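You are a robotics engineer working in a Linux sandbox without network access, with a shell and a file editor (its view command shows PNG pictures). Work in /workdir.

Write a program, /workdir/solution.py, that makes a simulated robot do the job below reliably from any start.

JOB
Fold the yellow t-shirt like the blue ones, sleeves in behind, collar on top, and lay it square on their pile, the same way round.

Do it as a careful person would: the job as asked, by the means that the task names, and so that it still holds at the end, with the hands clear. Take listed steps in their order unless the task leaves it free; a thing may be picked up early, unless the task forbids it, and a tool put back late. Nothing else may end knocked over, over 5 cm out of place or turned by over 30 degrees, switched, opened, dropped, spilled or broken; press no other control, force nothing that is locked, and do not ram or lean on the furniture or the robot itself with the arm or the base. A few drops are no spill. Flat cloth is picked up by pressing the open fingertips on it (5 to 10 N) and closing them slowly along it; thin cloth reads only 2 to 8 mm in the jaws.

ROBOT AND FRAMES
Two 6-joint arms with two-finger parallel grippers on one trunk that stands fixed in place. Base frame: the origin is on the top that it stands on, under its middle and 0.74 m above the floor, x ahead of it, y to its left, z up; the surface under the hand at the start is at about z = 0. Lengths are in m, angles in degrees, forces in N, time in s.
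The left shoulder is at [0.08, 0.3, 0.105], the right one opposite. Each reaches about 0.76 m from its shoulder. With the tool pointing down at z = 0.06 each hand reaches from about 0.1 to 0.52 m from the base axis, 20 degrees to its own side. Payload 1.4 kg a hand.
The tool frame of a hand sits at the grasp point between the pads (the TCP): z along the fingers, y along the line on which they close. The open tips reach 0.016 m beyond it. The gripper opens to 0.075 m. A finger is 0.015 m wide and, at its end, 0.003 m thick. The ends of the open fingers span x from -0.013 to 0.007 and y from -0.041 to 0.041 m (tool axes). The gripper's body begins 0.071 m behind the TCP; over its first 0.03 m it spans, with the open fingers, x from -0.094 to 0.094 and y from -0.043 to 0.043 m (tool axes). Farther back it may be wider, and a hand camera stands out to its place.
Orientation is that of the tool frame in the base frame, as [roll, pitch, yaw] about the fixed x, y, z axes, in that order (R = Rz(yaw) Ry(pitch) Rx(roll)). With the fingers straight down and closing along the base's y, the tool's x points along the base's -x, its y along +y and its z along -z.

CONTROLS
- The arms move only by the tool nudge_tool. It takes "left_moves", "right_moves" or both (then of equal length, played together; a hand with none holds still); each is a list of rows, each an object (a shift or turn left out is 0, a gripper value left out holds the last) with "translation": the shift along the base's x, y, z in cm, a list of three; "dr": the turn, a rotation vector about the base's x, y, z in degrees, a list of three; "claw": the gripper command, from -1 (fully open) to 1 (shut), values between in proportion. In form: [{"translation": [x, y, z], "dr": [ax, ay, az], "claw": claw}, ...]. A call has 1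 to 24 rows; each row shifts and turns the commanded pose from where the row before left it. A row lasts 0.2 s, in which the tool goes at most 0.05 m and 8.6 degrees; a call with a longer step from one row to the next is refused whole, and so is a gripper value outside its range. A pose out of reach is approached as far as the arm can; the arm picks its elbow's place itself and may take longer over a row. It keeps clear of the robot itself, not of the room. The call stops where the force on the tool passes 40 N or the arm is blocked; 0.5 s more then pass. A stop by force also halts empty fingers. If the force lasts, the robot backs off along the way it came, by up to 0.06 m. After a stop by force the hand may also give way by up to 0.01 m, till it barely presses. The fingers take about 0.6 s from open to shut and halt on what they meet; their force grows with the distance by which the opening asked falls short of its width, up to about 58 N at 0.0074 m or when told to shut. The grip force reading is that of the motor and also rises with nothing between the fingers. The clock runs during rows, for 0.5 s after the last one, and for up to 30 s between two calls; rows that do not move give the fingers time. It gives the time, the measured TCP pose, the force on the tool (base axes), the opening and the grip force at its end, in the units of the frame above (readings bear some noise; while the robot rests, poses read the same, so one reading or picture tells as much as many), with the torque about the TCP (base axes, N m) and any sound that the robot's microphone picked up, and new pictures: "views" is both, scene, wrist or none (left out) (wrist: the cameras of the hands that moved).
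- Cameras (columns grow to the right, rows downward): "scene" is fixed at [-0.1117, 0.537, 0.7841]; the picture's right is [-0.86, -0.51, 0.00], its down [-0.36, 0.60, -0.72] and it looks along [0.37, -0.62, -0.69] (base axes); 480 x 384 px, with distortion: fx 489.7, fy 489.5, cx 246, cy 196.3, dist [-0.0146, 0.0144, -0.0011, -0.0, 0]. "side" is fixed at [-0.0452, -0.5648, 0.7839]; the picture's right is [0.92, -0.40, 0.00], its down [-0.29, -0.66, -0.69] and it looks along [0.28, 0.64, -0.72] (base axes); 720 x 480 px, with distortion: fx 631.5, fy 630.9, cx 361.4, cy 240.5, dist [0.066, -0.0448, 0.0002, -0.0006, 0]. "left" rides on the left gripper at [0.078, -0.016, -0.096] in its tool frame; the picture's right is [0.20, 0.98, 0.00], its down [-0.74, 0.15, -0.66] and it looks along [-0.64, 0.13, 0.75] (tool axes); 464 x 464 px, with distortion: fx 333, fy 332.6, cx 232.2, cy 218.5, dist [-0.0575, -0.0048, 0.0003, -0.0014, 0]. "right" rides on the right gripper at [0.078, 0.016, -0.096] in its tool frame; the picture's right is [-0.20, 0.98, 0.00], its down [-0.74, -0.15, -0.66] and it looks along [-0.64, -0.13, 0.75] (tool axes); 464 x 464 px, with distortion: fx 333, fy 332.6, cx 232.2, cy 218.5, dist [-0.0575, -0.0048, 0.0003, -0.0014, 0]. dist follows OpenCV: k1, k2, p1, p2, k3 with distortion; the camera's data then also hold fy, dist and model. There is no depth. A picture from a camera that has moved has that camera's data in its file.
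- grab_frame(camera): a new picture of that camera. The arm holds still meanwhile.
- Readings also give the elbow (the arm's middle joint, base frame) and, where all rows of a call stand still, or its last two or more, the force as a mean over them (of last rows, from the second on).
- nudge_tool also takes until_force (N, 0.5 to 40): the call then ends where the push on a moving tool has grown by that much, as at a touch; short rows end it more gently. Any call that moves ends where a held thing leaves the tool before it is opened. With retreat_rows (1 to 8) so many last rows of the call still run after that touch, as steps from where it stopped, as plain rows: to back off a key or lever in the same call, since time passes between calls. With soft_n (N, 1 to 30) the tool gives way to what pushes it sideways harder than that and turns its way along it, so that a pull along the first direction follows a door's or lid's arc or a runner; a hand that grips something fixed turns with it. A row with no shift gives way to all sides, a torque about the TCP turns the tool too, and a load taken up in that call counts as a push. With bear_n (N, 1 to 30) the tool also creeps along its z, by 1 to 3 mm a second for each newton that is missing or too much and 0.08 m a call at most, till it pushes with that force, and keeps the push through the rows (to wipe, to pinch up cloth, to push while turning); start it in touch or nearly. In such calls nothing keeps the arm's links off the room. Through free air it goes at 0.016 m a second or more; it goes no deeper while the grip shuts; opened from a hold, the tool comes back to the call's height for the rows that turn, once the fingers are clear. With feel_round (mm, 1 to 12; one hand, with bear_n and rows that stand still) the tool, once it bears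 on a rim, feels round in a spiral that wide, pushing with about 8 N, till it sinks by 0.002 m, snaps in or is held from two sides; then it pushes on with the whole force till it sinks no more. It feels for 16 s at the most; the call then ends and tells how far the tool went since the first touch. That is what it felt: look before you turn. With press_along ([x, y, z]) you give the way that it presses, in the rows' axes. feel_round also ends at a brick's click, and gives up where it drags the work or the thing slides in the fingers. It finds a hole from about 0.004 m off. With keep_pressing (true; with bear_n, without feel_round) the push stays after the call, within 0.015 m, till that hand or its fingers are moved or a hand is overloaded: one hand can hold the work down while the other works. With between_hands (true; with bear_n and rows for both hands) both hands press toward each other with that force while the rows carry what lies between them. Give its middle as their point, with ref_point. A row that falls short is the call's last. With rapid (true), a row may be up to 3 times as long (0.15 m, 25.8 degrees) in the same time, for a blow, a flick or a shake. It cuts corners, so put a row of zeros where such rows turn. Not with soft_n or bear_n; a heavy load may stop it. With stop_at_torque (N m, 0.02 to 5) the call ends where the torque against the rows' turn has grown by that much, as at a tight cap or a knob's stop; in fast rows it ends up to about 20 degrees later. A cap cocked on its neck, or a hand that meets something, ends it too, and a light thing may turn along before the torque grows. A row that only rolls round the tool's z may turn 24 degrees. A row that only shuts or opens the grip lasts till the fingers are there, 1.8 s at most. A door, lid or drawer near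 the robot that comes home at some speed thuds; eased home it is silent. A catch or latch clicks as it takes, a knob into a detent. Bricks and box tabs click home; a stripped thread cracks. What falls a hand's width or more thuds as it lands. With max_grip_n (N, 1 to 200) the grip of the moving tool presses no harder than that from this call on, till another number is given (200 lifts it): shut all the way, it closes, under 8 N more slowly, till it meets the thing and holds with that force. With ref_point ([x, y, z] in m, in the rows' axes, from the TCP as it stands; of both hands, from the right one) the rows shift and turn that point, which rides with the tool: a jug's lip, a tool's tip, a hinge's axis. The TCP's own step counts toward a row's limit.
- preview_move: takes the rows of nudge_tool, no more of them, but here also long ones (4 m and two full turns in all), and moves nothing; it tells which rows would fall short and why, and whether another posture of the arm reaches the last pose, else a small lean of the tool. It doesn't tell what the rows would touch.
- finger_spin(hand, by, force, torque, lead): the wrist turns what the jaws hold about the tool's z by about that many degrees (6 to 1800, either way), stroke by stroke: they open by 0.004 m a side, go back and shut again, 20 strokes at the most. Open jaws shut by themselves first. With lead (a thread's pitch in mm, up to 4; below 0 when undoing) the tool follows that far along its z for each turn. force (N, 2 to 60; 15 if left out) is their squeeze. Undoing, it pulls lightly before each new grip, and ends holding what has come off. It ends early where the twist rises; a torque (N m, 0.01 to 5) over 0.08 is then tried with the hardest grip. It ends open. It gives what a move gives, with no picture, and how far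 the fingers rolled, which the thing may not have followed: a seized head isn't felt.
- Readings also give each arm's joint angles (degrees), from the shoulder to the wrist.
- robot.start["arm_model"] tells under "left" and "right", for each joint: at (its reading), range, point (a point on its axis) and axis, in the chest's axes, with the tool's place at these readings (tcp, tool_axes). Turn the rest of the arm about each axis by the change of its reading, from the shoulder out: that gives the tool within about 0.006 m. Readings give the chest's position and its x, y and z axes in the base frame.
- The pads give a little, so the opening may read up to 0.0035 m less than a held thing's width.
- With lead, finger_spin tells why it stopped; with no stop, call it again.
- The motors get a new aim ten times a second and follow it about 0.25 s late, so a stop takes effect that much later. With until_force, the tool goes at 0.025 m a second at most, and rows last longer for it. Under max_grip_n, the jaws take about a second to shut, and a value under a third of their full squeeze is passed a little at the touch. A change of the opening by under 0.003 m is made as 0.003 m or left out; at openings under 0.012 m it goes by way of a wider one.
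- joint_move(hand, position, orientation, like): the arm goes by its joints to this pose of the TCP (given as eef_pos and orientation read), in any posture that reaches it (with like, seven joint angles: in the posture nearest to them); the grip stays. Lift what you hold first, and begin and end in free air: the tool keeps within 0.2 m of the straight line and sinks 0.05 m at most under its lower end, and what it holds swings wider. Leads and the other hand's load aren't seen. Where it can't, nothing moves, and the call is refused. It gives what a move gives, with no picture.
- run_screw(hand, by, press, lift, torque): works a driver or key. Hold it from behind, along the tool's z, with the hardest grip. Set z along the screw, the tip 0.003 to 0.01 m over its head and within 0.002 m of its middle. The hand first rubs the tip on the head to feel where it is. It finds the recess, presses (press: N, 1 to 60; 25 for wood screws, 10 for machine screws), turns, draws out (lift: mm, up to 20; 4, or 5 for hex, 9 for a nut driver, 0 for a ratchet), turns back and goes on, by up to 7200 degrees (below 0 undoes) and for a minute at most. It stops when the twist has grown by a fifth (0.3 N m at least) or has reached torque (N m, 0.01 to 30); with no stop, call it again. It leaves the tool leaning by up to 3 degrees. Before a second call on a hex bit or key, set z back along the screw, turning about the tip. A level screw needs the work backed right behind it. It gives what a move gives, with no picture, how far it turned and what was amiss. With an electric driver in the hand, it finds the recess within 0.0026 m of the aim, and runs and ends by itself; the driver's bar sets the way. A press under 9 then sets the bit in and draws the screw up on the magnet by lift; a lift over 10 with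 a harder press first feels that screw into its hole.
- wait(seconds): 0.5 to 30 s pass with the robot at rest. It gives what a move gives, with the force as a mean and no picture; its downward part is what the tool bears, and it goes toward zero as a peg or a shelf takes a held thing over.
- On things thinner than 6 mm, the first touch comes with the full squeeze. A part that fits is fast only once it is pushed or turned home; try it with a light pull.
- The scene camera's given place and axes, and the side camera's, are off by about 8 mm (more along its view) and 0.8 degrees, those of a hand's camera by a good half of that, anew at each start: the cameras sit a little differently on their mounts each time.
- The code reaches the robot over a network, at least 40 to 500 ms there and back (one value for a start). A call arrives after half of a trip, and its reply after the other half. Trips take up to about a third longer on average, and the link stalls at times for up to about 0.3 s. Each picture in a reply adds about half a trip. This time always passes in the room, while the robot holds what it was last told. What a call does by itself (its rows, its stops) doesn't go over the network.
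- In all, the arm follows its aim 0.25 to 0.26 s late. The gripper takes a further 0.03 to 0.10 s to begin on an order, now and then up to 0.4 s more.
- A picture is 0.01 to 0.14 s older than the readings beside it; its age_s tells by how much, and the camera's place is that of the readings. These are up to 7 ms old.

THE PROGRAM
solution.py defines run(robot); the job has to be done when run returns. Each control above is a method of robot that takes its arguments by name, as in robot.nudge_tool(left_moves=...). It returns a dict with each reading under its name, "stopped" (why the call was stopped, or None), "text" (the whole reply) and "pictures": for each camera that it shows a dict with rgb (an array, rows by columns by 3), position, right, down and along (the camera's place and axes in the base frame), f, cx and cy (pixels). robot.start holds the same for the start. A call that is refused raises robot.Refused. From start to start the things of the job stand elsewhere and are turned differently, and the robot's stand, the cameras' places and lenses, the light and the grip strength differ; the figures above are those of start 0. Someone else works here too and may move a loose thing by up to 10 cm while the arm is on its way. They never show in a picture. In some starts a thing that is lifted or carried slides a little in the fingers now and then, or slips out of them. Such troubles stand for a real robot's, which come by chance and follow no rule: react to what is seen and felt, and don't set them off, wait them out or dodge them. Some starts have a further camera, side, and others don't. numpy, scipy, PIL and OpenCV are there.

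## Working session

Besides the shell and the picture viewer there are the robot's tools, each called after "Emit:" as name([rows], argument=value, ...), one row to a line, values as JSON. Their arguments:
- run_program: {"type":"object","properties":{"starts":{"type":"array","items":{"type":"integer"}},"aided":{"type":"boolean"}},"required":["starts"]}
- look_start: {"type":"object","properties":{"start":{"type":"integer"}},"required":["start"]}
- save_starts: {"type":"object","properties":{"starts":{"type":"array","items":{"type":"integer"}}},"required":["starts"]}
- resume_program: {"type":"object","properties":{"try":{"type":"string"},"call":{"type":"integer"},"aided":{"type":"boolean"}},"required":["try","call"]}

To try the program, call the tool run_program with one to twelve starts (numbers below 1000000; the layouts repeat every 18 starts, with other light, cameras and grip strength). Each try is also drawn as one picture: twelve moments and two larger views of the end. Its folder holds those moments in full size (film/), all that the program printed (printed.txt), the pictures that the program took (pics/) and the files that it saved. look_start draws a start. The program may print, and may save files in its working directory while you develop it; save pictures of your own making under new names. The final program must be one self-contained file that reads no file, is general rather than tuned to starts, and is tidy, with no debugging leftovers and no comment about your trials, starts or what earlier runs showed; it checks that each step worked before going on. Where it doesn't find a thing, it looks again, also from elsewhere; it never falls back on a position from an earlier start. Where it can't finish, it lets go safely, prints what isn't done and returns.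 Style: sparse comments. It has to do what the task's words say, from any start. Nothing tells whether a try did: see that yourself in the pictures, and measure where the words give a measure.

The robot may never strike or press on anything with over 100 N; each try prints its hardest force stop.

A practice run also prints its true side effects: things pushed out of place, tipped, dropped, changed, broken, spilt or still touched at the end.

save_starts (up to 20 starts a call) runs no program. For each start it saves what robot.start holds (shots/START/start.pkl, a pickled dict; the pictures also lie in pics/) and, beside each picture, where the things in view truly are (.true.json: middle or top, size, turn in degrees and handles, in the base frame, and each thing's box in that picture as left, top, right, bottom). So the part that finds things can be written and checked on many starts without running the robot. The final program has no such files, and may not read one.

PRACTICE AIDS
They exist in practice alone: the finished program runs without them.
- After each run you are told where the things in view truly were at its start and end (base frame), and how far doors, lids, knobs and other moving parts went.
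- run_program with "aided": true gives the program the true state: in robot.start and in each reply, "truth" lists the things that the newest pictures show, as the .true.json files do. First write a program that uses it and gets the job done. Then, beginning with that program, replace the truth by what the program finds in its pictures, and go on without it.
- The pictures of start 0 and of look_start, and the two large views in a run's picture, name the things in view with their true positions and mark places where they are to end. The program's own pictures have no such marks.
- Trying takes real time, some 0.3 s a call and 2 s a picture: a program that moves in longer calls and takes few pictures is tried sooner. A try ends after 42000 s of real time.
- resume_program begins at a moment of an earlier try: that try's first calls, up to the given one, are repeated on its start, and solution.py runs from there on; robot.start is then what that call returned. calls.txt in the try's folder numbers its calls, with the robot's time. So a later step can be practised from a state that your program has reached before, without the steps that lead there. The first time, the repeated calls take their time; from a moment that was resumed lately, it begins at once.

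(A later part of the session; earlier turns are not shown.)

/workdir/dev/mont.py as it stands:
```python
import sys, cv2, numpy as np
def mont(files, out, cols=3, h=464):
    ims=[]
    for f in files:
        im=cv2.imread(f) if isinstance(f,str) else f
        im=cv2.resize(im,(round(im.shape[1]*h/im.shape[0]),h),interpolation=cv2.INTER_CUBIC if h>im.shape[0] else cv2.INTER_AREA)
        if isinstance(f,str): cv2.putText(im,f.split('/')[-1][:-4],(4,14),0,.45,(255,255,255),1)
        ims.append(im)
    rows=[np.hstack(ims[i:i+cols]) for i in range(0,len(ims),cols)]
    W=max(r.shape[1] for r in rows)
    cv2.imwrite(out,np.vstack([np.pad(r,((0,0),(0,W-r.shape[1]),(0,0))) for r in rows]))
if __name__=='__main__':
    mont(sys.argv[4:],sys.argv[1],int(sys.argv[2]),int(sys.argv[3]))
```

```bash
cd /workdir; cat dev/devlog.py dev/x5.py dev/c45.py dev/fake3.py dev/fk.sh dev/ops.sh dev/c33.py
```

```text
import os, pickle, time
LOG = open('log.txt', 'w', buffering=1)
START = int(os.getcwd().split('start')[-1].split('_')[0]) if 'start' in os.getcwd() else 0
np.set_printoptions(suppress=True, linewidth=190, precision=3)
T0 = time.time()


def log(*a):
    print(*a, file=LOG)


def true_shirt(rig):
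    return next((t for t in rig.reply.get('truth', []) if 'yellow' in t['name']), None)


def dump(name, rig, views, **more):
    vs = [dict(v.__dict__, rgb=cv2.imencode('.png', v.rgb)[1], open=np.packbits(v.open)) for v in views]
    pickle.dump(dict(views=vs, truth=true_shirt(rig), errors=rig.errors, table=np.packbits(rig.table), commanded=rig.commanded,
                     pile=rig.pile and (rig.pile.middle, rig.pile.way, rig.pile.size), **more), open(name + '.pkl', 'wb'))


class Spy:
    def __init__(s, robot):
        s.robot, s.start, s.Refused = robot, robot.start, robot.Refused

    def __getattr__(s, name):
        def call(**kw):
            t = time.time()
            if name == 'nudge_tool' and kw.get('views') == 'none' and any(r['claw'] > .9 for h in HANDS for r in kw.get(h + '_moves', [])):
                kw['views'] = 'scene'
            r = getattr(s.robot, name)(**kw)
            if name == 'preview_move' and 'every' not in r['text']:
                log('  PREVIEW', r['text'][:230])
            if name == 'joint_move':
                log('  JOINT MOVE', np.array(kw['position']), r[kw['hand'] + '_eef_pos'], r['clock'])
            if name == 'nudge_tool':
                log('  %4.0f +%3.0fs t=%.1f n=%d' % (t - T0, time.time() - t, r['clock'], len(kw.get('left_moves') or kw.get('right_moves'))),
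                    *['%s %s F%s op %.4f %.0f' % (h[0], np.array(r[h + '_eef_pos']), np.round(r[h + '_wrist_force']).astype(int), r[h + '_opening'], r[h + '_grip_force']) for h in HANDS],
                    r['stopped'] or '', *[l[:200] for l in r['text'].split('\n') if 'reach' in l or 'sound' in l])
            return r
        return call


MOST_MOVES = 40
CAP = 165 * 60
VARIANT = dict(sweep=START // 18 % 2, carries=0)


def good_enough(job):
    VARIANT['carries'] += 1
    return VARIANT['carries'] > 1 or time.time() - T0 > CAP - 900 or 'f_start' in os.getcwd()


def note(job, views, shape):
    job.count = getattr(job, 'count', -1) + 1
    t = true_shirt(job.rig)
    log('NOTE', job.count, 'views', len(views), 'hidden', shape.hidden.sum(), 'cpu %.0f' % time.process_time(), t and (t['lies_open'], t['top_z']))
    dump('step%d' % job.count, job.rig, views, anchors=job.anchors, released=job.released, centre=shape.middle, clutter=np.packbits(job.rig.clutter), all=job.rig.reply.get('truth'))
    if job.rig.pile.outside(shape.middle) < -.03:
        VARIANT['sweep'] ^= 1


def timed(act):
    def call(job, *a, **kw):
        if time.time() - T0 > CAP + 1500 * (job.shape.area < .095 and getattr(job, 'folding', 0)):
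            raise Unfinished('time')
        return act(job, *a, **kw)
    return call


def marked(f, value):
    def call(job, *a):
        job.folding = value
        return f(job, *a)
    return call


Job.act, Job.fold, Job.spread = timed(Job.act), marked(Job.fold, 1), marked(Job.spread, 0)


def run(robot):
    job = Job(Spy(robot))
    try:
        job.work()
        print('done', job.moves)
    except Unfinished as why:
        print(why)
    except Exception:
        import traceback
        log(traceback.format_exc())
        print(traceback.format_exc()[-300:])
exec(open('/workdir/dev/c33.py').read().split("def fakebox")[0])
TP,TR=np.load('/tmp/pair_.14_30_20.npy'),np.load('/tmp/pair_.14_44_35.npy')
def soft(T):
    return np.array([ndimage.gaussian_filter(np.where(t>50,30,t),.7) for t in np.pad(T,((0,0),(2,2),(2,2)),constant_values=99)])
TP,TR=soft(TP),soft(TR)
def pc(T,p,v):
    a=np.round(np.degrees(angle(v))/15).astype(int)%12
    return ndimage.map_coordinates(T,[a,(p[:,0]-.06)/.02,(p[:,1]+.44)/.02],order=1,mode='nearest')
x,y,a=(g.ravel() for g in np.meshgrid(np.arange(.14,.56,.01),np.arange(-.36,.37,.01),np.radians(np.arange(0,360,15))))
F=upright(np.c_[x,y]-.19*heading(a),heading(a)); ims=[]
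for L in range(18):
    job=Job.__new__(Job); rig=job.rig=rig_of(L); P=rig.pile; P.size=np.array([.18,.199])
    parts={}
    def edgecost(p,top=True,w=.06):
        o=P.outside(p); return np.clip((w-o)/.001,0,40).clip(0,np.where(top,8+hinge(o+.035)/.001,99))
    def turn(hands,v):
        pl=[F((s*.07,v)) for s in(1,-1)]
        ends=[upright(P.middle,P.way)((-s*.07,-.085)) for s in(1,-1)]
        t=swing(*((a-b)*SIDE[hands[0]] for a,b in(pl,ends)))
        return .3*(crossing_cost(*(pl[hands.index(h)] for h in HANDS))+crossing_cost(*(ends[hands.index(h)] for h in HANDS)))+t**2+(hinge(abs(t)-2.4)/.13)**2
    opts=[]
    for d in (0,.05,.1,.15,.2):
        c=pc(TP,F((0,.012)),F.v)+pc(TR,F((0,.34-d)),F.v)+pc(TP,F((0,.19-d)),F.v)+pc(TR,F((0,-hinge(d-float(os.environ.get("FREE",.08))))),F.v)+20*d
        c=c+sum(edgecost(F((s*.07,v)),False,.045) for s in(1,-1) for v in(0,.18-d,.35-d))+np.minimum(*(turn(h,.19-d) for h in choices(2)))+3*job.floor(upright(F((0,.18-d)),F.v),lattice(.2,0,.2))
        opts.append(c)
    parts['pair']=np.min(opts,0); D=np.argmin(opts,0)
    if 'ALT' in os.environ:
        opts=[]
        for d in (0,.05,.1,.15,.2):
            c=pc(TP,F((0,.355)),F.v)+pc(TR,F((0,.03+d)),F.v)+pc(TP,F((0,.18+d)),F.v)+pc(TR,F((0,.37+hinge(d-float(os.environ.get("FREE",.08))))),F.v)+20*d
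            c=c+sum(edgecost(F((s*.07,v)),False,.045) for s in(1,-1) for v in(.37,.19+d,.02+d))+np.minimum(*(turn(h,.18+d) for h in choices(2)))+3*job.floor(upright(F((0,d)),F.v),lattice(.2,0,.2))
            opts.append(c)
        D=np.where(np.min(opts,0)<parts['pair'],-1-np.argmin(opts,0),D); parts['pair']=np.minimum(parts['pair'],np.min(opts,0))
    parts['floor']=2*job.floor(F,lattice(.2,-.03,.4))+job.floor(F,[p*(s,1) for s in (1,-1) for p in (*HALF[:5],np.array([.143,.1]),np.array([.17,.28]))])
    parts['side']=parts['pile']=0
    for s in (1,-1):
        ends=[POINTS[n,s][0]-(s*.012,0) for n in('hem','cuff')]
        parts['side']=parts['side']+easiest(([F(p) for p in ends],[F.u]*2),([F(mirrored(p,*side_fold(s))) for p in ends],[F.u]*2))
        parts['pile']=parts['pile']+sum(edgecost(F(p)) for p in ends)
    c=sum(parts.values()); im=np.full((*GRID.shape[:2],3),40,np.uint8); im[rig.table]=(70,95,130); im[TO_STAND<0]=0; im[rig.clutter]=(0,120,0); im[P.outside(GRID)<0]=(160,110,70); im=show(im[...,::-1])
    cv2.arrowedLine(im,tuple(px(P.middle).tolist()),tuple(px(P.middle+.08*P.way).tolist()),(255,255,255),3)
    for k,col in enumerate([(0,220,255),(255,255,255)]):
        i=c.argmin(); cv2.polylines(im,[px(np.array([F[i](p) for p in OUTLINE]))],True,col,3-2*k)
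        print(L if k==0 else ' ','(%.2f %.2f %4.0f) %3.0f'%(x[i],y[i],np.degrees(a[i]),c[i]),'d%d'%D[i],' '.join('%s%.0f'%(n[:2],p[i]) for n,p in parts.items()),end='\n' if k else ' | ')
        c[dist(F.origin,F.origin[i])+.2*dist(F.v,F.v[i])<.2]=999
    im=im[20:400,60:560].copy(); cv2.putText(im,str(L),(5,40),0,1.4,(255,255,255),2); ims.append(cv2.resize(im,(325,247),interpolation=cv2.INTER_AREA))
cv2.imwrite('v/a.png',np.vstack([np.hstack(ims[i:i+6]) for i in(0,6,12)]))
"""Stand-in with an origami cloth, to catch crashes and bad plans before a slow try."""
import sys,os,pickle,json,time,glob,numpy as np
st=int(sys.argv[1]); os.makedirs(f'/tmp/f_start{st}',exist_ok=True); os.chdir(f'/tmp/f_start{st}')
for f in glob.glob('*'): os.remove(f)
exec(compile(open('/workdir/solution.py').read(),'/workdir/solution.py','exec'))
L=st%18; FAULT=float(sys.argv[2]) if len(sys.argv)>2 else 0
def truth(s):
    T={}
    for c in ('side','scene'):
        for t in json.load(open(f'/workdir/shots/{s}/pics/000_{c}.true.json'))['things']: T[(t['name'],tuple(t['centre']))]=t
    return list(T.values())
class Fake:
    class Refused(Exception): pass
    def __init__(s):
        s.start=pickle.load(open(f'/workdir/shots/{L}/start.pkl','rb')); s.st=dict(s.start); s.T=truth(L)
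        s.rng=rng=np.random.default_rng(st); n=blur(rng.normal(size=GRID.shape[:2]),2.5)*.8
        table=(GRID[...,0]<.64)&(abs(GRID[...,1])<.42)
        for f in glob.glob('/workdir/runs/01[23]*/step0.pkl'):
            if int(f.split('start')[1].split('/')[0].split('_')[0])%18==L: table=depth_in(np.unpackbits(pickle.load(open(f,'rb'))['table'])[:table.size].reshape(table.shape)>0)>-.01
        s.tex=np.clip(np.array([200,150,95.])*np.exp(n)[...,None],0,255).astype(np.uint8); s.tex[~table]=(120,115,110)
        p=max([t for t in s.T if 'blue' in t['name']],key=lambda t:t['centre'][2]); s.w=w=heading(np.radians(p['yaw']+90)); s.pc=np.array(p['centre'][:2]); d=GRID-s.pc
        s.top=0*s.tex; s.top[(abs(d@w)<.092)&(abs(d@across(w))<.082)]=(90,115,160); s.top[(abs(dist(d,w*.09)-.05)<.004)&(d@w<.092)]=(50,65,100)
        s.y=dict(next(t for t in s.T if 'yellow' in t['name']))
        s.M=GRID[fill(OUTLINE-CENTRE+SHEET)]-SHEET+CENTRE; s.X=np.array(s.y['centre'][:2])+rotated((s.M-CENTRE)*.5,rng.uniform(0,7)); s.up=0*s.M[:,0]-1; s.z=0*s.up; s.onpile=False
        s.pose={h:forward(h,np.delete(s.start[h+'_joint angles'],2))[:2] for h in HANDS}; s.p0=dict(s.pose); s.claw={h:-1 for h in HANDS}; s.trail=[]; s.held={}
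        s.start=s.reply(list(s.start['pictures']))
    def reply(s,cams):
        r=dict(s.st,stopped=None,text='',pictures={},truth=[s.y])
        for h in HANDS:
            p,R=s.pose[h]; r[h+'_joint angles']=np.insert(inverse(h,p,R),2,0).tolist(); r[h+'_eef_pos']=p.tolist(); r[h+'_opening']=max(.003*(h in s.held),(1-s.claw[h])*.0375)
        if not cams: return r
        tex=s.tex.copy(); top=s.top.copy(); o=np.argsort(s.z,kind='stable'); col=np.where(((abs(s.M-PRINT)<(.033,.01)).all(1)&(s.up>0))[:,None],(200,60,45),(190,145,42))[o]
        for a,b in product((0,1),(0,1)):
            i=np.floor(cells(s.X[o])).astype(int)+(a,b); i=i.clip(0,(429,619)); tex[i[:,0],i[:,1]]=col; k=s.top[i[:,0],i[:,1]].any(-1)|s.onpile; top[i[k,0],i[k,1]]=col[k]
        for c in cams:
            pic=dict(s.st['pictures'][c],dist=np.zeros(5))
            if c in HANDS:
                (p,R),(p0,R0)=s.pose[c],s.p0[c]; pic['position']=p+R@R0.T@(np.array(pic['position'])-p0)
                for k in ('right','down','along'): pic[k]=R@R0.T@pic[k]
            v,u=np.indices(pic['rgb'].shape[:2]); d=np.stack([(u-pic['cx'])/pic['f'],(v-pic['cy'])/pic['fy'],0*u+1],-1)@np.array([pic[k] for k in('right','down','along')])
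            im=[]
            for t,z in ((tex,0.002),(top,.04)):
                P=cells(pic['position']-d*(pic['position'][2]-z)/np.minimum(d[...,2:],-.01)).astype(np.float32); im.append(cv2.remap(t,P[...,1],P[...,0],int(z<.01)))
            pic['rgb']=np.where(im[1].any(-1,keepdims=True),im[1],im[0]); r['pictures'][c]=pic
        return r
    def tip(s,h): return s.pose[h][0]+s.pose[h][1]@TIP
    def preview_move(s,**kw): return dict(text='every row is in reach')
    def joint_move(s,**kw): return s.reply([])
    def wait(s,**kw): return s.reply([])
    def nudge_tool(s,views='none',**kw):
        n=len(kw.get('left_moves') or kw['right_moves']); assert n<=24; worst=1; wq=0
        for i in range(n):
            for h in HANDS:
                if h+'_moves' not in kw: continue
                r=kw[h+'_moves'][i]; d=np.array(r['translation'])/100; w=np.array(r['dr']); assert dist(d,0)<=.05 and dist(w,0)<=8.6
                p,R=s.pose[h]; s.pose[h]=p+d,Rot.from_rotvec(w,degrees=True).as_matrix()@R
                if r['claw']>.97>=s.claw[h]:
                    e=dist(s.X,s.tip(h)[:2])
                    if e.min()<.015 and s.rng.random()>FAULT:
                        k=np.nonzero(e<e.min()+.003)[0]; s.held[h]=k[s.z[k].argmax()],s.tip(h)[:2],s.pose[h][1][:2,1]
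                s.claw[h]=r['claw']
            q=np.concatenate([inverse(h,*s.pose[h]) for h in HANDS]); c=clearance(q); wq=(i,n,q.round().astype(int),list(s.held)) if c<worst else wq; worst=min(worst,c)
            if s.held:
                s.trail.append(np.mean([s.tip(h) for h in s.held],0))
                if all(s.claw[h]<=.9 for h in s.held): s.dropped(np.array(s.trail)); s.trail=[]; s.held={}
        if worst<.003: print('FAKE tight',round(s.st['clock']),worst.round(3),*wq)
        s.st['clock']+=.2*n+.9
        return s.reply(HANDS if views!='none' else [])
    def dropped(s,T):
        hs=list(s.held); K=[s.held[h][0] for h in hs]; P=np.array([s.tip(h)[:2] for h in hs]); P0=np.array([s.held[h][1] for h in hs])
        if dist(P,P0).max()<.02 and T[:,2].max()<.08: return
        V=unit(T[np.nonzero(T[:,2]>T[-1,2]+.06)[0][-1] if T[:,2].max()>T[-1,2]+.06 else 0,:2]-P.mean(0))
        if len(hs)==2 and dist(*P)<.16 and .215<T[:,2].max()<.31:
            l0,l1=unit(P0[1]-P0[0]),unit(P[1]-P[0]); c0=np.sign(across(l0)@(s.X.mean(0)-P0.mean(0))); c1=np.sign(across(l1)@V); d=s.X-P0.mean(0)
            s.X=P.mean(0)+np.outer(d@l0,l1)+np.outer(d@across(l0)*c0+.002,across(l1)*c1); s.onpile=dist(P.mean(0),s.pc)<.14
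            if c0!=c1: s.up*=-1; s.z*=-1
        elif T[:,2].max()<.21:
            if len(hs)==2:
                m=(P+P0)/2; n=across(unit(m[1]-m[0])) if dist(*m)>.2 else unit((P0-P).sum(0)); n=n*np.sign(n@(P0-P).sum(0))
            else: n=unit(P0[0]-P[0])
            e=(s.X-(P+P0).mean(0)/2)@n; k=e>0; s.X=s.X-2*np.outer(e*k,n); s.up[k]*=-1; s.z[k]=2*s.z.max()+1-s.z[k]
        elif len(hs)==1:
            d=s.M-s.M[K[0]]; a=wrap(angle(d)-angle(CENTRE-s.M[K[0]])); r=dist(d,0); b=np.arcsin(np.sin(a*7))*.13
            s.X=P[0]+np.outer(r*np.cos(b),V)+np.outer(r*np.sin(b),across(V)); s.up=0*r-1; s.z=0*r; s.onpile=False
        else:
            A,B=s.M[K]; l=unit(B-A); U=unit(P[1]-P[0]); W=across(U)*np.sign(across(U)@V); d=s.M-(A+B)/2; b=d@across(l)
            s.X=P.mean(0)+np.outer(d@l,U)+np.outer(abs(b),W); s.up=np.sign(b)*np.sign(across(U)@V); s.z=np.sign(b)*s.rng.choice((1,-1))+1.; s.onpile=False
            if abs(dist(A,B)-dist(*P))>.03: print('FAKE span',dist(A,B).round(3),dist(*P).round(3))
    def grab_frame(s,camera): return s.reply([camera])
t=time.time(); f=Fake(); run(f); d=f.X-f.pc; k=dist(f.M,(0,.35)).argmin()
print('START',st,'clock %.0f cpu %.0f'%(f.st['clock'],time.time()-t),'u',np.percentile(d@across(f.w),(0,100)).round(3),'v',np.percentile(d@f.w,(0,100)).round(3),'collar',(d[k]@np.array([across(f.w),f.w]).T).round(3),'up',f.up[k],'top',f.z[k]==f.z.max())
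#!/bin/sh
cd /workdir; echo "$@" | tr ' ' '\n' | OMP_NUM_THREADS=1 OPENBLAS_NUM_THREADS=1 xargs -P2 -I{} sh -c 'python3 dev/fake3.py {} $MISS 2>&1 | tail -6 | tr "\n" " "; echo "ops $(grep -c ^NOTE /tmp/f_start{}/log.txt)"'
#!/bin/sh
r=$1; shift
for s in "$@"; do f=/workdir/runs/${r}_start$s/log.txt; [ $r = f ] && f=/tmp/f_start$s/log.txt; echo "== $s"; awk '/^NOTE/{printf "| %s: ",$2} /^LIE/{printf "a%s e%s r%s f%s ",substr($3,3),$5,$11,$NF} /^(SIDE|PAIR|TIPS|HALF|CARRY|MISSED|LOST)/{printf "%s ",$1} /^FOLD SIDE/{printf "FOLD "} /^(UNTIDY|ON PILE|BOX|PILE MOVED)/{printf "%s ",$0} /^LAY/{if($3>0)printf "span%s ",$3} /PREVIEW/{printf "pv "} /^plan/{n++} /^NOTE/{if(n>1)printf "(plans %d) ",n; n=0} END{print ""}' $f | tr -d '[]'; done
exec(open('/workdir/dev/use.py').read())
LINES=[]
log=lambda *a:LINES.append(' '.join(map(str,a)))
VARIANT=dict(sweep=True); MOST_MOVES=1e9
def rig_of(L):
    f=glob.glob(f'/workdir/runs/01[23]_start{L}/*.pkl'); rig,V,d=undump(f[0]); rig.clutter=morph(clutter(V),cv2.MORPH_DILATE,.03)
    p=true_pile(L); rig.pile.middle=np.array(p['centre'][:2]); rig.pile.way=heading(np.radians(p['yaw']+90)); rig.pile.size=np.array([.156,.18])
    rig.errors={h:np.zeros(15) for h in HANDS}; rig.commanded=np.array([0,-12,76,80,90,75.]*2); rig.reachable=lambda Q:True; rig.handle=lambda hands,Q,*a,**k:(setattr(rig,'Q',Q),hands)[1]
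    return rig
def fakebox(frame,w,l):
    s=Shape.__new__(Shape); s.mask=fill(np.array([frame(p) for p in ((-w/2,0),(w/2,0),(w/2,l),(-w/2,l))])); s.points=GRID[s.mask]; s.area=len(s.points)*CELL**2; s.rim=rim(s.mask); s.deeper=0; s.printed=False
    return Box(s,frame.v)
def brief(name,f):
    LINES.clear(); t=time.time()
    try: r=f(); ok='ok'
    except Untidy: ok='FAIL'
    out=name+' '+ok+' '+' ; '.join(l.split('cost')[1].replace('clear ','c').replace('tilt ','t').replace('jump ','j').replace('miss ','m').replace('strain ','s').replace(' at ','@').replace('0.','.') for l in LINES if l.startswith('plan'))+' (%.0fs)'%(time.time()-t)
    m=[l.split() for l in LINES if l.startswith('plan')]
    tight=m and min(float(m[-1][m[-1].index('clear')+i]) for i in (1,2))<.004 or m and float(m[-1][m[-1].index('jump')+1])>30
    if ok=='FAIL' or os.environ.get('V') or out.count(';') or tight: print('   ',out,flush=True)
def placements(job):
    out=[]
    for cuff_left in (0,1):
        hem,cuff=[POINTS[n,1][0]+BITE*POINTS[n,1][1] for n in('hem','cuff')]
        line = unit(cuff - hem) * (1 if cuff_left else -1)
        own = Frame((hem + cuff) / 2, line, across(line) * np.sign(across(line) @ (CENTRE - hem)))
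        frames, span = lay_frames(), dist(hem, cuff)
        grasps={'left':Grasp(np.array([.3,.15]),np.array([0,-1])),'right':Grasp(np.array([.3,-.15]),np.array([0,1]))}
        shirts = Frame(frames(own.own(np.zeros(2))), *(frames.direction(own.own(own.origin + d)) for d in np.eye(2)))
        a,b=job.laying_cost(frames, grasps, span, .41),job.folding_cost(shirts)
        hand=dot(across(frames.u),frames.v)>0
        for k in (0,1):
            c=a+b+1e3*(hand==k); i=c.argmin(); out.append((a[i],b[i],upright(shirts.origin[i],shirts.v[i])))
    return sorted(out,key=lambda o:o[0]+o[1])
if __name__=='__main__':
  for L in map(int,sys.argv[1:]):
    job=Job.__new__(Job); rig=job.rig=rig_of(L); job.moves=0; job.misses=0; job.shunned=[]; P=placements(job); last=None
    print('L',L,end=' ',flush=True)
    for a,b,F in P[:3]:
        if last is not None and dist(F.origin,last.origin)<.08: continue
        last=F; os.environ.get('V') and print('  at',F((0,.19)),'way %.0f'%np.degrees(angle(F.v)),'%.0f+%.0f'%(a,b))
        box=fakebox(F,.168,.37); brief('half%.0f/%.0f'%(np.degrees(angle(F.v)),b),lambda:job.fold_over(box.grasps(PAIR - .004), box.frame((0, box.size[1] - .21)), -box.way, .02))
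        box=fakebox(upright(F((0,.173)),F.v),.178,.197); job.shape=box.shape; brief('carry%.0f/%.0f'%(np.degrees(angle(F.v)),b),lambda:job.carry(box))
    box=fakebox(upright(rig.pile.middle-.09*rig.pile.way,rig.pile.way),.178,.197); job.shape=box.shape; job.shape.printed=True; brief('again',lambda:job.carry(box))
```

View /workdir/v/a.png

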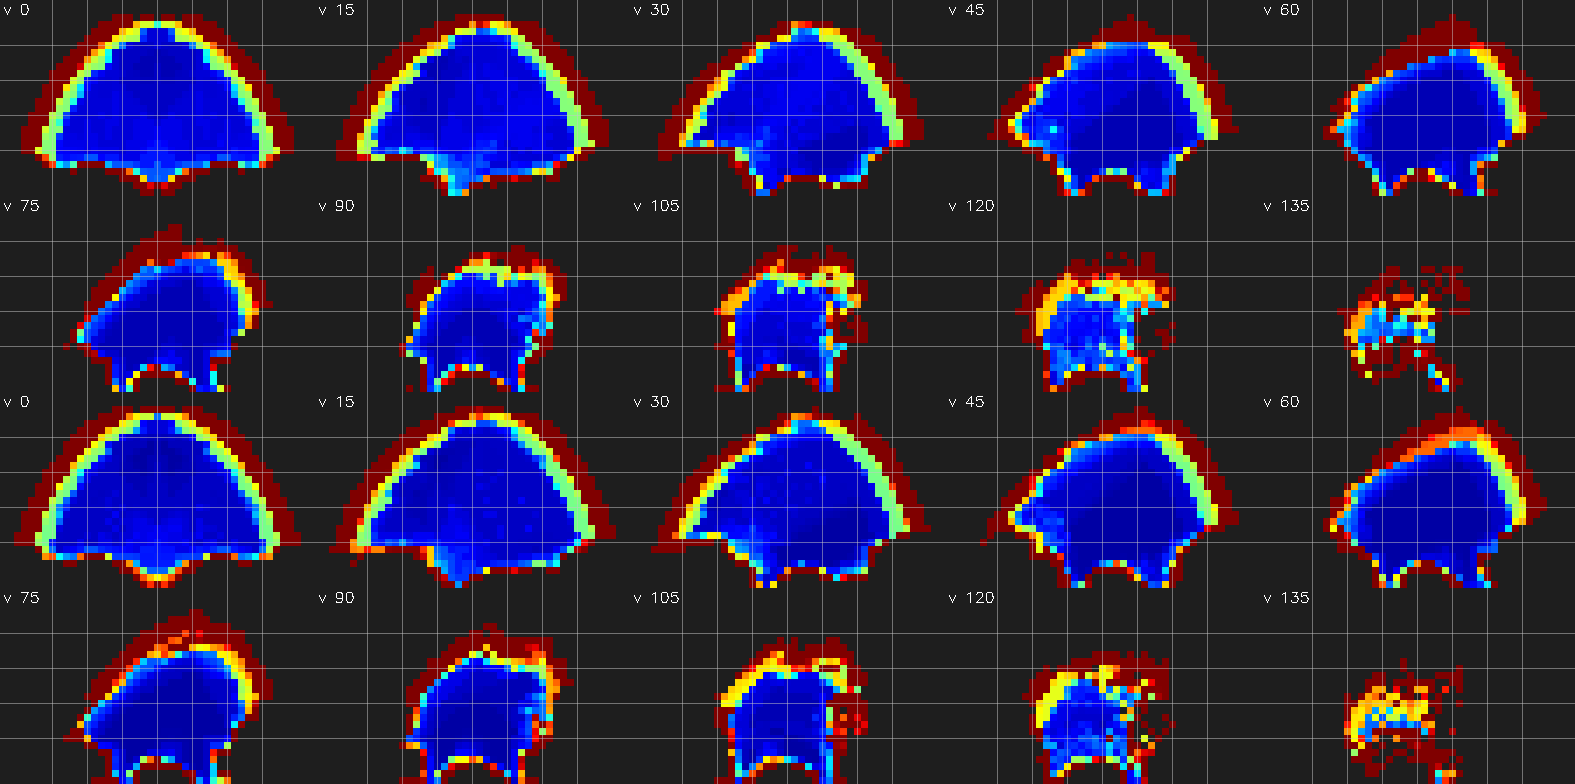

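```bash
cd /workdir; cat dev/use.py dev/c54.py dev/sheet.py; ls runs | head -80 | tr '\n' ' '; df -h . | tail -1
```

```text
import glob,sys,pickle,json,time,os
for f in sorted(glob.glob('/workdir/src/[a-y]*.py')): exec(compile(open(f).read(),f,'exec'))
sys.path.insert(0,'/workdir/dev')
from mont import mont
np.set_printoptions(suppress=True,linewidth=190,precision=3)
def show(im): return np.ascontiguousarray(im[::-1,::-1,::-1])
def px(p): return (np.array(GRID.shape[1::-1])-1-cells(p)[...,::-1]).round().astype(np.int32)
def edge(im,mask,col):
    cv2.drawContours(im,cv2.findContours(np.ascontiguousarray(mask[::-1,::-1]).astype(np.uint8),cv2.RETR_LIST,cv2.CHAIN_APPROX_NONE)[0],-1,col,1)
def truth(s):
    T={}
    for c in ('side','scene','left','right'):
        try:
            for t in json.load(open(f'/workdir/shots/{s}/pics/000_{c}.true.json'))['things']: T[(t['name'],tuple(t['centre']))]=t
        except Exception: pass
    return list(T.values())
def true_pile(s): return max([t for t in truth(s) if 'blue' in t['name']],key=lambda t:t['centre'][2])
def undump(f):
    d=pickle.load(open(f,'rb')); V=[]
    for x in d['views']:
        v=View.__new__(View); v.__dict__.update(x); v.rgb=cv2.imdecode(x['rgb'],1); v.open=np.unpackbits(x['open'])[:v.rgb[...,0].size].reshape(v.rgb.shape[:2]); V.append(v)
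        if v.name in HANDS: v.backlash=backlash(v.name,v.joints)
    rig=Rig.__new__(Rig); rig.errors=d['errors']; rig.table=np.unpackbits(d['table'])[:GRID[...,0].size].reshape(GRID.shape[:2])>0
    rig.pile=Pile.__new__(Pile); rig.pile.middle,rig.pile.way=d['pile'][:2]; rig.pile.frame=upright(*d['pile'][:2])
    rig.clutter=np.unpackbits(d['clutter'])[:rig.table.size].reshape(rig.table.shape)>0 if 'clutter' in d else rig.table&False
    return rig,V,d
def fused(V,z):
    o=[v.overhead(z) for v in V]; w=[(cv2.distanceTransform(m.astype(np.uint8),2,3).clip(0,8)*(-unit(at(GRID)-v.eye)[...,2])**12)[...,None]**2 for (a,m),v in zip(o,V)]
    g=[110/np.median(a[m][:,1]) for a,m in o]
    return np.clip(sum(a*k*x for (a,m),k,x in zip(o,w,g))/(sum(w)+1e-12),0,255).astype(np.uint8)
def crop(im,c,r=.29):
    x,y=px(np.array(c)); n=int(r/CELL); im=np.pad(im,((n,n),(n,n),(0,0))); return np.ascontiguousarray(im[y:y+2*n,x:x+2*n])
def mark(im,t):
    if t:
        for p,col in zip(t['own_corners']+[t['neck']],[(0,0,255),(0,0,255),(255,0,0),(255,0,0),(0,160,0)]): cv2.circle(im,tuple(px(np.array(p)).tolist()),3,col,-1)
exec(open('/workdir/dev/use.py').read())
PAIR=float(sys.argv[1]); t=time.time(); T=pair_table(); print(time.time()-t, (T<10).mean(), (T<25).mean()); np.save('/tmp/pair_%s.npy'%sys.argv[1],T)
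ims=[]
for a,t in zip(range(0,150,15),T):
    im=cv2.applyColorMap((np.clip(t/25,0,1)*255).astype(np.uint8),cv2.COLORMAP_JET); im[t>98]=30; im=cv2.resize(im[::-1,::-1],None,fx=7,fy=7,interpolation=0)
    for x in (.2,.3,.4,.5): r=int((.63-x)/.02*7); im[r]=im[r]//2+100
    for y in (-.3,-.2,-.1,0,.1,.2,.3): c=int((.45-y)/.02*7); im[:,c]=im[:,c]//2+100
    cv2.putText(im,'v %d'%a,(3,14),0,.5,(255,255,255),1); ims.append(im)
cv2.imwrite('/tmp/p%s.png'%sys.argv[1],np.vstack([np.hstack(ims[:5]),np.hstack(ims[5:])]))
exec(open('/workdir/dev/use.py').read())
run=sys.argv[1]; H=int(sys.argv[2]); cols=int(os.environ.get('C',0)); rows=[]; R=float(os.environ.get('R',.27))
for a in sys.argv[3:]:
    s,_,pick=a.partition(':')
    fs=sorted(glob.glob(f'/workdir/runs/{run}_start{s}/step*.pkl'),key=lambda f:int(f.split('step')[-1][:-4])); rows.append([])
    if pick: fs=eval('fs[%s]'%pick.replace('_',':')) if '_' in pick else [fs[int(i)] for i in pick.split(',')]
    for f in fs:
        rig,V,d=undump(f); t=d['truth']; im=show(fused(V,rig.ground(GRID)+.008)); mark(im,t)
        c=t['centre'] if t else d.get('centre',(.3,0))
        im=crop(im,c[:2],R); im=cv2.resize(im,(H,H),interpolation=cv2.INTER_AREA if H<len(im) else cv2.INTER_CUBIC)
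        cv2.putText(im,'%s.%s %s'%(s,f.split('step')[-1][:-4],d.get('what','')),(3,12),0,.42,(255,255,255),1); rows[-1].append(im)
if cols: mont([x for r in rows for x in r+[0*r[0]]*(-len(r)%cols*('P' in os.environ))],'/workdir/v/a.png',cols,H)
else: n=max(map(len,rows)); mont([x for r in rows for x in r+[0*r[0]]*(n-len(r))],'/workdir/v/a.png',n,H)
002_start0 003_start0 004_start0 004_start16 004_start3 004_start8 006_start1 006_start10 006_start12 006_start13 006_start14 006_start15 006_start16 006_start17 006_start3 006_start5 006_start7 006_start8 007_start0 007_start1 007_start10 007_start13 007_start14 007_start16 007_start2 007_start3 007_start6 007_start9 008_start0 008_start10 008_start20 008_start31 008_start34 008_start37 008_start45 008_start53 008_start58 008_start68 008_start69 008_start7 009_start1 009_start3 009_start5 010_start11 010_start12 010_start8 011_start107 011_start119 011_start122 011_start134 011_start136 011_start16 011_start24 011_start49 011_start57 011_start66 011_start77 011_start90 012_start0 012_start1 012_start10 012_start11 012_start2 012_start3 012_start4 012_start5 012_start6 012_start7 012_start8 012_start9 013_start12 013_start13 013_start14 013_start15 013_start16 013_start17 014_start8 015_start14 016_start180 016_start182 /dev/vda        252G  4.5G   77G   6% /
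```

```bash
cd /workdir; export OMP_NUM_THREADS=1 OPENBLAS_NUM_THREADS=1; dev/ops.sh 016 180 199 182 202 185 205 188 208 193 212 196 215 | cut -c1-900; R=.25 C=8 python3 dev/sheet.py 016 200 193:-8_ 212:-8_ 196:-8_ 208:-8_
```

```text
== 180
| 0: a027 e23.0 r7.61 f0 | 1: a043 e15.7 r7.98 f0 TIPS | 2: a045 e15.3 r7.98 f0 TIPS span0.354 | 3: a039 e19.1 r7.42 f0 | 4: a049 e14.0 r6.86 f0 TIPS span0.397 | 5: a059 e9.1 r7.98 f0 PAIR MISSED | 6: a058 e9.3 r7.98 f0 PAIR | 7: a040 e15.8 r6.49 f0 TIPS span0.412 | 8: a068 e6.1 r5.57 f0 SIDE | 9: (plans 2) a100 e11.5 r1.52 f1 SIDE | 10: (plans 2) a094 e9.4 r12.43 f-1 SIDE pv pv pv SIDE pv pv pv SIDE pv SIDE pv | 11: (plans 14) a087 e14.5 r2.97 f-1 PILE MOVED 0.392 0.04  0.368 0.016  0.267 -0.964  0.581 -0.814 | 12: a055 e14.1 r6.12 f0 TIPS span0.425 | 13: a086 e5.6 r4.27 f0 SIDE | 14: (plans 2) a114 e6.8 r0.80 f-1 FOLD pv | 15: (plans 3) FOLD | 16: BOX 0.161 0.371 filled 1.00 jut 0.009 wrinkles 66 HALF | 17: BOX 0.16  0.188 filled 0.98 jut 0.012 wrinkles 98 CARRY LOST | 18: ON PILE  0.077 -0.123 0.148 0.181 turn 156 filled 0.92 jut 0.011 wrinkles 143 rough 1.27 mis 18.13 print 0 CARRY M
== 199
| 0: a023 e23.8 r7.88 f0 | 1: a058 e8.0 r7.98 f0 PAIR TIPS span0.409 | 2: a068 e7.0 r5.94 f0 SIDE | 3: (plans 2) a109 e6.4 r1.06 f-1 SIDE SIDE SIDE SIDE SIDE SIDE pv | 4: (plans 13) a091 e9.2 r2.78 f0 SIDE pv | 5: (plans 3) a111 e6.7 r1.19 f-1 FOLD | 6: (plans 2) FOLD MISSED | 7: FOLD MISSED | 8: FOLD | 9: UNTIDY a side does not stay folded | 10: a069 e8.4 r8.16 f0 SIDE SIDE | 11: (plans 4) a090 e13.9 r12.06 f0 SIDE SIDE | 12: (plans 4) a092 e13.6 r12.06 f0 SIDE pv pv pv SIDE pv pv pv SIDE pv pv pv SIDE | 13: (plans 14) a093 e13.7 r12.43 f0 SIDE SIDE pv pv pv SIDE | 14: (plans 8) a092 e12.8 r10.76 f0 SIDE pv pv pv SIDE pv pv pv SIDE pv pv pv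 SIDE pv | 15: (plans 15) a095 e12.5 r12.24 f0 | 16: a051 e15.1 r8.53 f0 TIPS span0.425 | 17: a069 e6.6 r6.12 f0 SIDE 
== 182
| 0: a029 e22.5 r7.61 f0 | 1: a047 e14.1 r7.98 f0 TIPS span0.418 | 2: a071 e6.8 r9.65 f0 SIDE | 3: (plans 2) a111 e9.5 r1.12 f1 SIDE | 4: (plans 2) a097 e10.9 r1.77 f-1 SIDE pv | 5: (plans 3) a099 e10.3 r2.04 f-1 SIDE | 6: (plans 2) a099 e10.6 r1.59 f-1 SIDE | 7: (plans 2) a104 e7.1 r1.17 f-1 FOLD | 8: (plans 2) FOLD MISSED | 9: FOLD | 10: BOX 0.176 0.353 filled 0.90 jut 0.015 wrinkles 123 HALF | 11: BOX 0.175 0.208 filled 0.92 jut 0.015 wrinkles 98 CARRY | 12: ON PILE -0.014  0.003 0.207 0.204 turn -10 filled 0.92 jut 0.014 wrinkles 42 rough 1.21 mis 1.36 print -0.017  0.08  CARRY pv MISSED | 13: (plans 2) ON PILE -0.     0.021 0.204 0.203 turn -5 filled 0.82 jut 0.011 wrinkles 28 rough 1.64 mis 1.18 print 0 UNTIDY the folded t-shirt is not neat | 14: a041 e20.7 r8.16 f0 | 15: a041 e18.3 r6.86 f1 TIPS | 16: a053 e15.8 r7.05 f0 TIPS span0.401 | 17: a077 e8.2 r8.91 f0 SIDE SIDE | 18: (pla
== 202
| 0: a027 e23.7 r7.98 f0 | 1: a050 e13.6 r7.98 f0 TIPS span0.409 pv | 2: (plans 2) a071 e5.6 r9.09 f0 SIDE | 3: (plans 2) a079 e14.9 r3.29 f-1 | 4: a059 e10.8 r6.31 f0 SIDE | 5: (plans 2) a091 e12.7 r3.53 f0 SIDE SIDE SIDE SIDE SIDE SIDE SIDE SIDE PAIR span0.328 | 6: (plans 17) a089 e11.7 r2.42 f-1 SIDE | 7: (plans 2) a109 e6.4 r0.85 f-1 FOLD | 8: (plans 2) FOLD | 9: BOX 0.156 0.37  filled 1.00 jut 0.015 wrinkles 89 HALF | 10: BOX 0.155 0.187 filled 0.99 jut 0.011 wrinkles 37 CARRY | 11: ON PILE  0.    -0.003 0.175 0.192 turn -12 filled 0.96 jut 0.009 wrinkles 28 rough 0.59 mis 1.40 print 0.014 0.05  CARRY MISSED | 12: ON PILE 0.013 0.007 0.175 0.184 turn -24 filled 0.97 jut 0.009 wrinkles 26 rough 0.58 mis 2.73 print 0.014 0.036 CARRY MISSED | 13: ON PILE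 0.02  0.006 0.175 0.184 turn -23 filled 0.95 jut 0.009 wrinkles 28 rough 0.59 mis 2.68 print 0.01 0.04 CARRY MISSED | 14: ON PILE 0.0
== 185
| 0: a024 e24.7 r7.84 f0 | 1: a049 e13.1 r7.98 f0 TIPS span0.409 | 2: a062 e9.3 r6.31 f0 SIDE | 3: (plans 2) a105 e8.0 r1.04 f-1 SIDE SIDE SIDE pv pv pv SIDE pv pv pv SIDE SIDE pv pv pv SIDE SIDE pv pv pv PAIR span0.346 | 4: (plans 25) a070 e10.9 r7.42 f0 SIDE | 5: (plans 2) a104 e12.7 r2.60 f-1 PAIR span0.300 | 6: a092 e9.2 r2.23 f1 SIDE | 7: (plans 2) a088 e12.6 r11.87 f1 SIDE pv SIDE pv pv pv SIDE pv pv pv SIDE pv pv pv SIDE SIDE SIDE SIDE PAIR span0.379 | 8: (plans 24) a065 e7.7 r8.91 f0 SIDE MISSED | 9: (plans 2) a064 e9.6 r8.91 f0 SIDE | 10: (plans 2) a074 e15.9 r3.71 f1 | 11: a042 e18.0 r7.05 f0 TIPS | 12: a043 e17.0 r7.98 f0 TIPS span0.386 | 13: a057 e11.0 r6.68 f0 PAIR span0.393 | 14: a049 e16.3 r7.98 f0 | 15: a056 e13.7 r6.49 f1 TIPS span0.425 | 16: a060 e10.2 r7.61 f0 SIDE 
== 205
| 0: a027 e23.8 r7.61 f0 | 1: a051 e12.7 r7.98 f0 TIPS span0.407 | 2: a071 e7.3 r9.46 f0 SIDE | 3: (plans 2) a110 e7.0 r0.82 f1 SIDE pv pv pv SIDE pv pv pv SIDE PILE MOVED 0.477 0.101 0.485 0.133  0.5   -0.866  0.584 -0.812 | 4: (plans 10) a107 e8.9 r1.05 f-1 FOLD | 5: (plans 2) FOLD | 6: BOX 0.188 0.364 filled 0.96 jut 0.017 wrinkles 74 HALF | 7: BOX 0.201 0.207 filled 0.97 jut 0.009 wrinkles 35 CARRY MISSED | 8: ON PILE 0.2   0.079 0.193 0.202 turn -11 filled 0.96 jut 0.009 wrinkles 53 rough 0.62 mis 9.90 print 0 CARRY MISSED | 9: ON PILE 0.181 0.074 0.188 0.202 turn -17 filled 0.96 jut 0.013 wrinkles 54 rough 0.87 mis 8.84 print 0 CARRY MISSED | 10: ON PILE 0.168 0.078 0.187 0.201 turn -17 filled 0.96 jut 0.011 wrinkles 40 rough 0.71 mis 8.22 print 0 CARRY | 11: ON PILE 0.001 0.02  0.177 0.191 turn 15 filled 0.92 jut 0.015 wrinkles 66 rough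 0.97 mis 1.75 print 0 UNTIDY the folded t-sh
== 188
| 0: a025 e23.9 r7.71 f0 | 1: a041 e15.9 r6.43 f0 TIPS | 2: a045 e14.8 r7.98 f0 TIPS span0.380 pv pv | 3: (plans 3) a063 e10.0 r7.42 f0 SIDE | 4: (plans 2) a095 e13.0 r3.15 f-1 SIDE pv pv | 5: (plans 4) a083 e13.2 r5.57 f0 SIDE SIDE pv pv pv SIDE pv pv pv SIDE pv pv | 6: (plans 14) a107 e13.1 r1.54 f-1 SIDE | 7: (plans 2) a106 e5.5 r1.11 f-1 FOLD pv pv | 8: (plans 4) FOLD | 9: BOX 0.147 0.372 filled 0.98 jut 0.014 wrinkles 109 HALF | 10: BOX 0.145 0.19  filled 0.97 jut 0.012 wrinkles 71 CARRY | 11: ON PILE -0.013  0.002 0.154 0.191 turn 4 filled 0.84 jut 0.012 wrinkles 24 rough 1.43 mis 1.22 print 0 CARRY MISSED | 12: (plans 2) ON PILE -0.016  0.016 0.156 0.199 turn 20 filled 0.80 jut 0.009 wrinkles 21 rough 1.79 mis 2.33 print 0 UNTIDY the folded t-shirt is not neat | 13: a025 e22.9 r7.98 f0 PILE MOVED 0.49  0.028 0.49  0.004 -0.375 -0.927 -0.084 -0.996 | 14: a036 e21.0 r7.05 f0 TIPS | 
== 208
| 0: a024 e23.2 r7.81 f0 | 1: a045 e15.0 r7.98 f0 TIPS span0.404 pv | 2: (plans 2) a067 e8.5 r8.72 f0 SIDE | 3: (plans 2) a115 e5.1 r0.73 f-1 FOLD pv pv | 4: (plans 4) FOLD | 5: BOX 0.151 0.375 filled 0.99 jut 0.011 wrinkles 83 HALF | 6: BOX 0.156 0.199 filled 0.97 jut 0.009 wrinkles 120 CARRY | 7: ON PILE -0.017 -0.015 0.17  0.201 turn 2 filled 0.96 jut 0.008 wrinkles 47 rough 0.51 mis 1.00 print -0.012  0.033 CARRY PILE MOVED 0.442 0.2   0.53  0.152 -0.415 -0.91   0.072 -0.997 | 8: (plans 2) ON PILE  0.099 -0.052 0.186 0.171 turn -36 filled 0.85 jut 0.012 wrinkles 74 rough 1.33 mis 4.90 print 0 CARRY | 9: ON PILE 0.04  0.016 0.215 0.191 turn -11 filled 0.91 jut 0.014 wrinkles 56 rough 1.54 mis 2.79 print 0 UNTIDY the folded t-shirt is not neat | 10: a041 e18.8 r6.49 f0 PILE MOVED 0.53  0.152 0.498 0.152  0.072 -0.997 -0.028 -1.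    | 11: a034 e20.7 r7.03 f0 TIPS | 12: a052 e15.4 r7.98 f
== 193
| 0: a028 e22.9 r7.98 f0 | 1: a048 e14.8 r7.05 f0 TIPS span0.392 | 2: a077 e9.1 r3.90 f0 SIDE | 3: (plans 2) a100 e10.3 r1.86 f1 SIDE | 4: (plans 2) a091 e12.2 r2.25 f-1 SIDE pv pv | 5: (plans 4) a101 e11.1 r1.48 f-1 SIDE pv pv pv SIDE pv SIDE SIDE pv pv pv SIDE pv pv pv PAIR span0.253 | 6: (plans 18) a099 e8.5 r1.67 f-1 SIDE pv pv pv SIDE | 7: (plans 6) a110 e7.3 r0.86 f-1 FOLD | 8: (plans 2) FOLD | 9: BOX 0.149 0.374 filled 0.99 jut 0.010 wrinkles 62 HALF | 10: BOX 0.154 0.202 filled 0.99 jut 0.010 wrinkles 82 PILE MOVED 0.315 0.221 0.315 0.229  1.    -0.026 1.    0.024 CARRY | 11: ON PILE -0.003 -0.006 0.165 0.181 turn 9 filled 0.93 jut 0.019 wrinkles 28 rough 1.25 mis 0.99 print -0.011  0.069 CARRY | 12: ON PILE -0.001  0.002 0.166 0.184 turn -5 filled 0.94 jut 0.011 wrinkles 19 rough 0.76 mis 0.58 print -0.015  0.06  
== 212
| 0: a028 e22.8 r7.47 f0 | 1: a050 e14.3 r6.31 f0 TIPS | 2: a053 e14.8 r6.31 f0 TIPS span0.425 | 3: a080 e6.5 r5.38 f0 SIDE SIDE SIDE SIDE SIDE PAIR span0.263 | 4: (plans 11) a107 e7.2 r0.94 f1 SIDE SIDE SIDE SIDE SIDE SIDE SIDE SIDE PAIR span0.349 pv | 5: (plans 18) a088 e6.9 r10.76 f-1 SIDE SIDE SIDE SIDE SIDE PAIR span0.277 | 6: (plans 11) a112 e7.5 r0.89 f-1 SIDE SIDE SIDE SIDE SIDE SIDE SIDE SIDE PAIR span0.252 | 7: (plans 19) a098 e10.9 r1.71 f1 SIDE SIDE SIDE SIDE SIDE SIDE SIDE SIDE PAIR span0.264 | 8: (plans 17) a113 e7.0 r0.86 f1 SIDE SIDE SIDE SIDE SIDE SIDE SIDE SIDE PAIR span0.335 | 9: (plans 17) a099 e4.7 r2.04 f1 SIDE SIDE SIDE SIDE SIDE SIDE SIDE SIDE PAIR span0.348 | 10: (plans 17) a089 e7.3 r10.76 f-1 SIDE SIDE SIDE SIDE SIDE PAIR span0.275 | 11: (plans 11) a115 e6.7 r0.79 f-1 SIDE SIDE SIDE SIDE SIDE SIDE SIDE SIDE PAIR span0.255 | 12: (plans 19) a102 e8.7 r1.32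 f1 SID
== 196
| 0: a025 e23.1 r7.77 f0 | 1: a057 e7.7 r7.98 f0 PAIR TIPS | 2: a045 e15.5 r7.42 f0 TIPS span0.400 | 3: a070 e5.3 r6.49 f0 SIDE | 4: (plans 2) a101 e8.7 r1.48 f-1 SIDE | 5: (plans 2) a110 e8.3 r1.06 f1 SIDE | 6: (plans 2) a101 e8.4 r1.43 f-1 SIDE | 7: (plans 2) a091 e12.5 r2.24 f-1 SIDE pv pv pv SIDE | 8: (plans 6) a105 e9.1 r1.21 f-1 FOLD pv | 9: (plans 3) FOLD | 10: BOX 0.157 0.362 filled 0.99 jut 0.009 wrinkles 97 HALF MISSED | 11: BOX 0.158 0.356 filled 0.99 jut 0.008 wrinkles 107 HALF MISSED | 12: BOX 0.157 0.352 filled 0.99 jut 0.007 wrinkles 103 HALF MISSED | 13: BOX 0.157 0.348 filled 0.99 jut 0.008 wrinkles 106 HALF MISSED | 14: UNTIDY the sides are not folded straight | 15: a057 e10.7 r6.12 f0 PAIR | 16: a053 e12.1 r7.79 f0 TIPS | 17: a046 e14.7 r7.98 f0 TIPS span0.389 | 18: a059 e11.3 r8.16 f0 SIDE | 19: (plans 2) a105 e12.7 r1.86 f-1 SIDE 
== 215
| 0: a024 e24.2 r7.79 f0 | 1: a056 e9.2 r7.98 f0 TIPS | 2: a038 e17.2 r7.98 f0 TIPS span0.374 | 3: a063 e3.1 r7.05 f0 PAIR span0.264 | 4: a091 e12.7 r3.90 f1 PAIR span0.241 | 5: a105 e6.7 r1.43 f-1 SIDE pv pv | 6: (plans 4) a112 e6.8 r0.93 f-1 FOLD | 7: (plans 2) FOLD | 8: BOX 0.156 0.368 filled 1.00 jut 0.010 wrinkles 81 HALF MISSED | 9: BOX 0.155 0.362 filled 1.00 jut 0.010 wrinkles 72 HALF LOST | 10: BOX 0.153 0.23  filled 0.99 jut 0.009 wrinkles 75 CARRY MISSED | 11: ON PILE 0.096 0.247 0.153 0.224 turn 11 filled 1.00 jut 0.009 wrinkles 79 rough 1.15 mis 12.43 print 0 CARRY | 12: ON PILE -0.014 -0.055 0.138 0.261 turn 16 filled 0.88 jut 0.028 wrinkles 54 rough 2.71 mis 4.16 print 0 UNTIDY the folded t-shirt is not neat | 13: a042 e16.7 r6.49 f0 | 14: a050 e14.2 r7.79 f0 TIPS span0.406 | 15: a065 e9.0 r8.91 f0 SIDE | 16: (plans 2) a090 e12.0 r12.06 f0 SIDE | 17: (plans 2) a088 e13.1 r
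```

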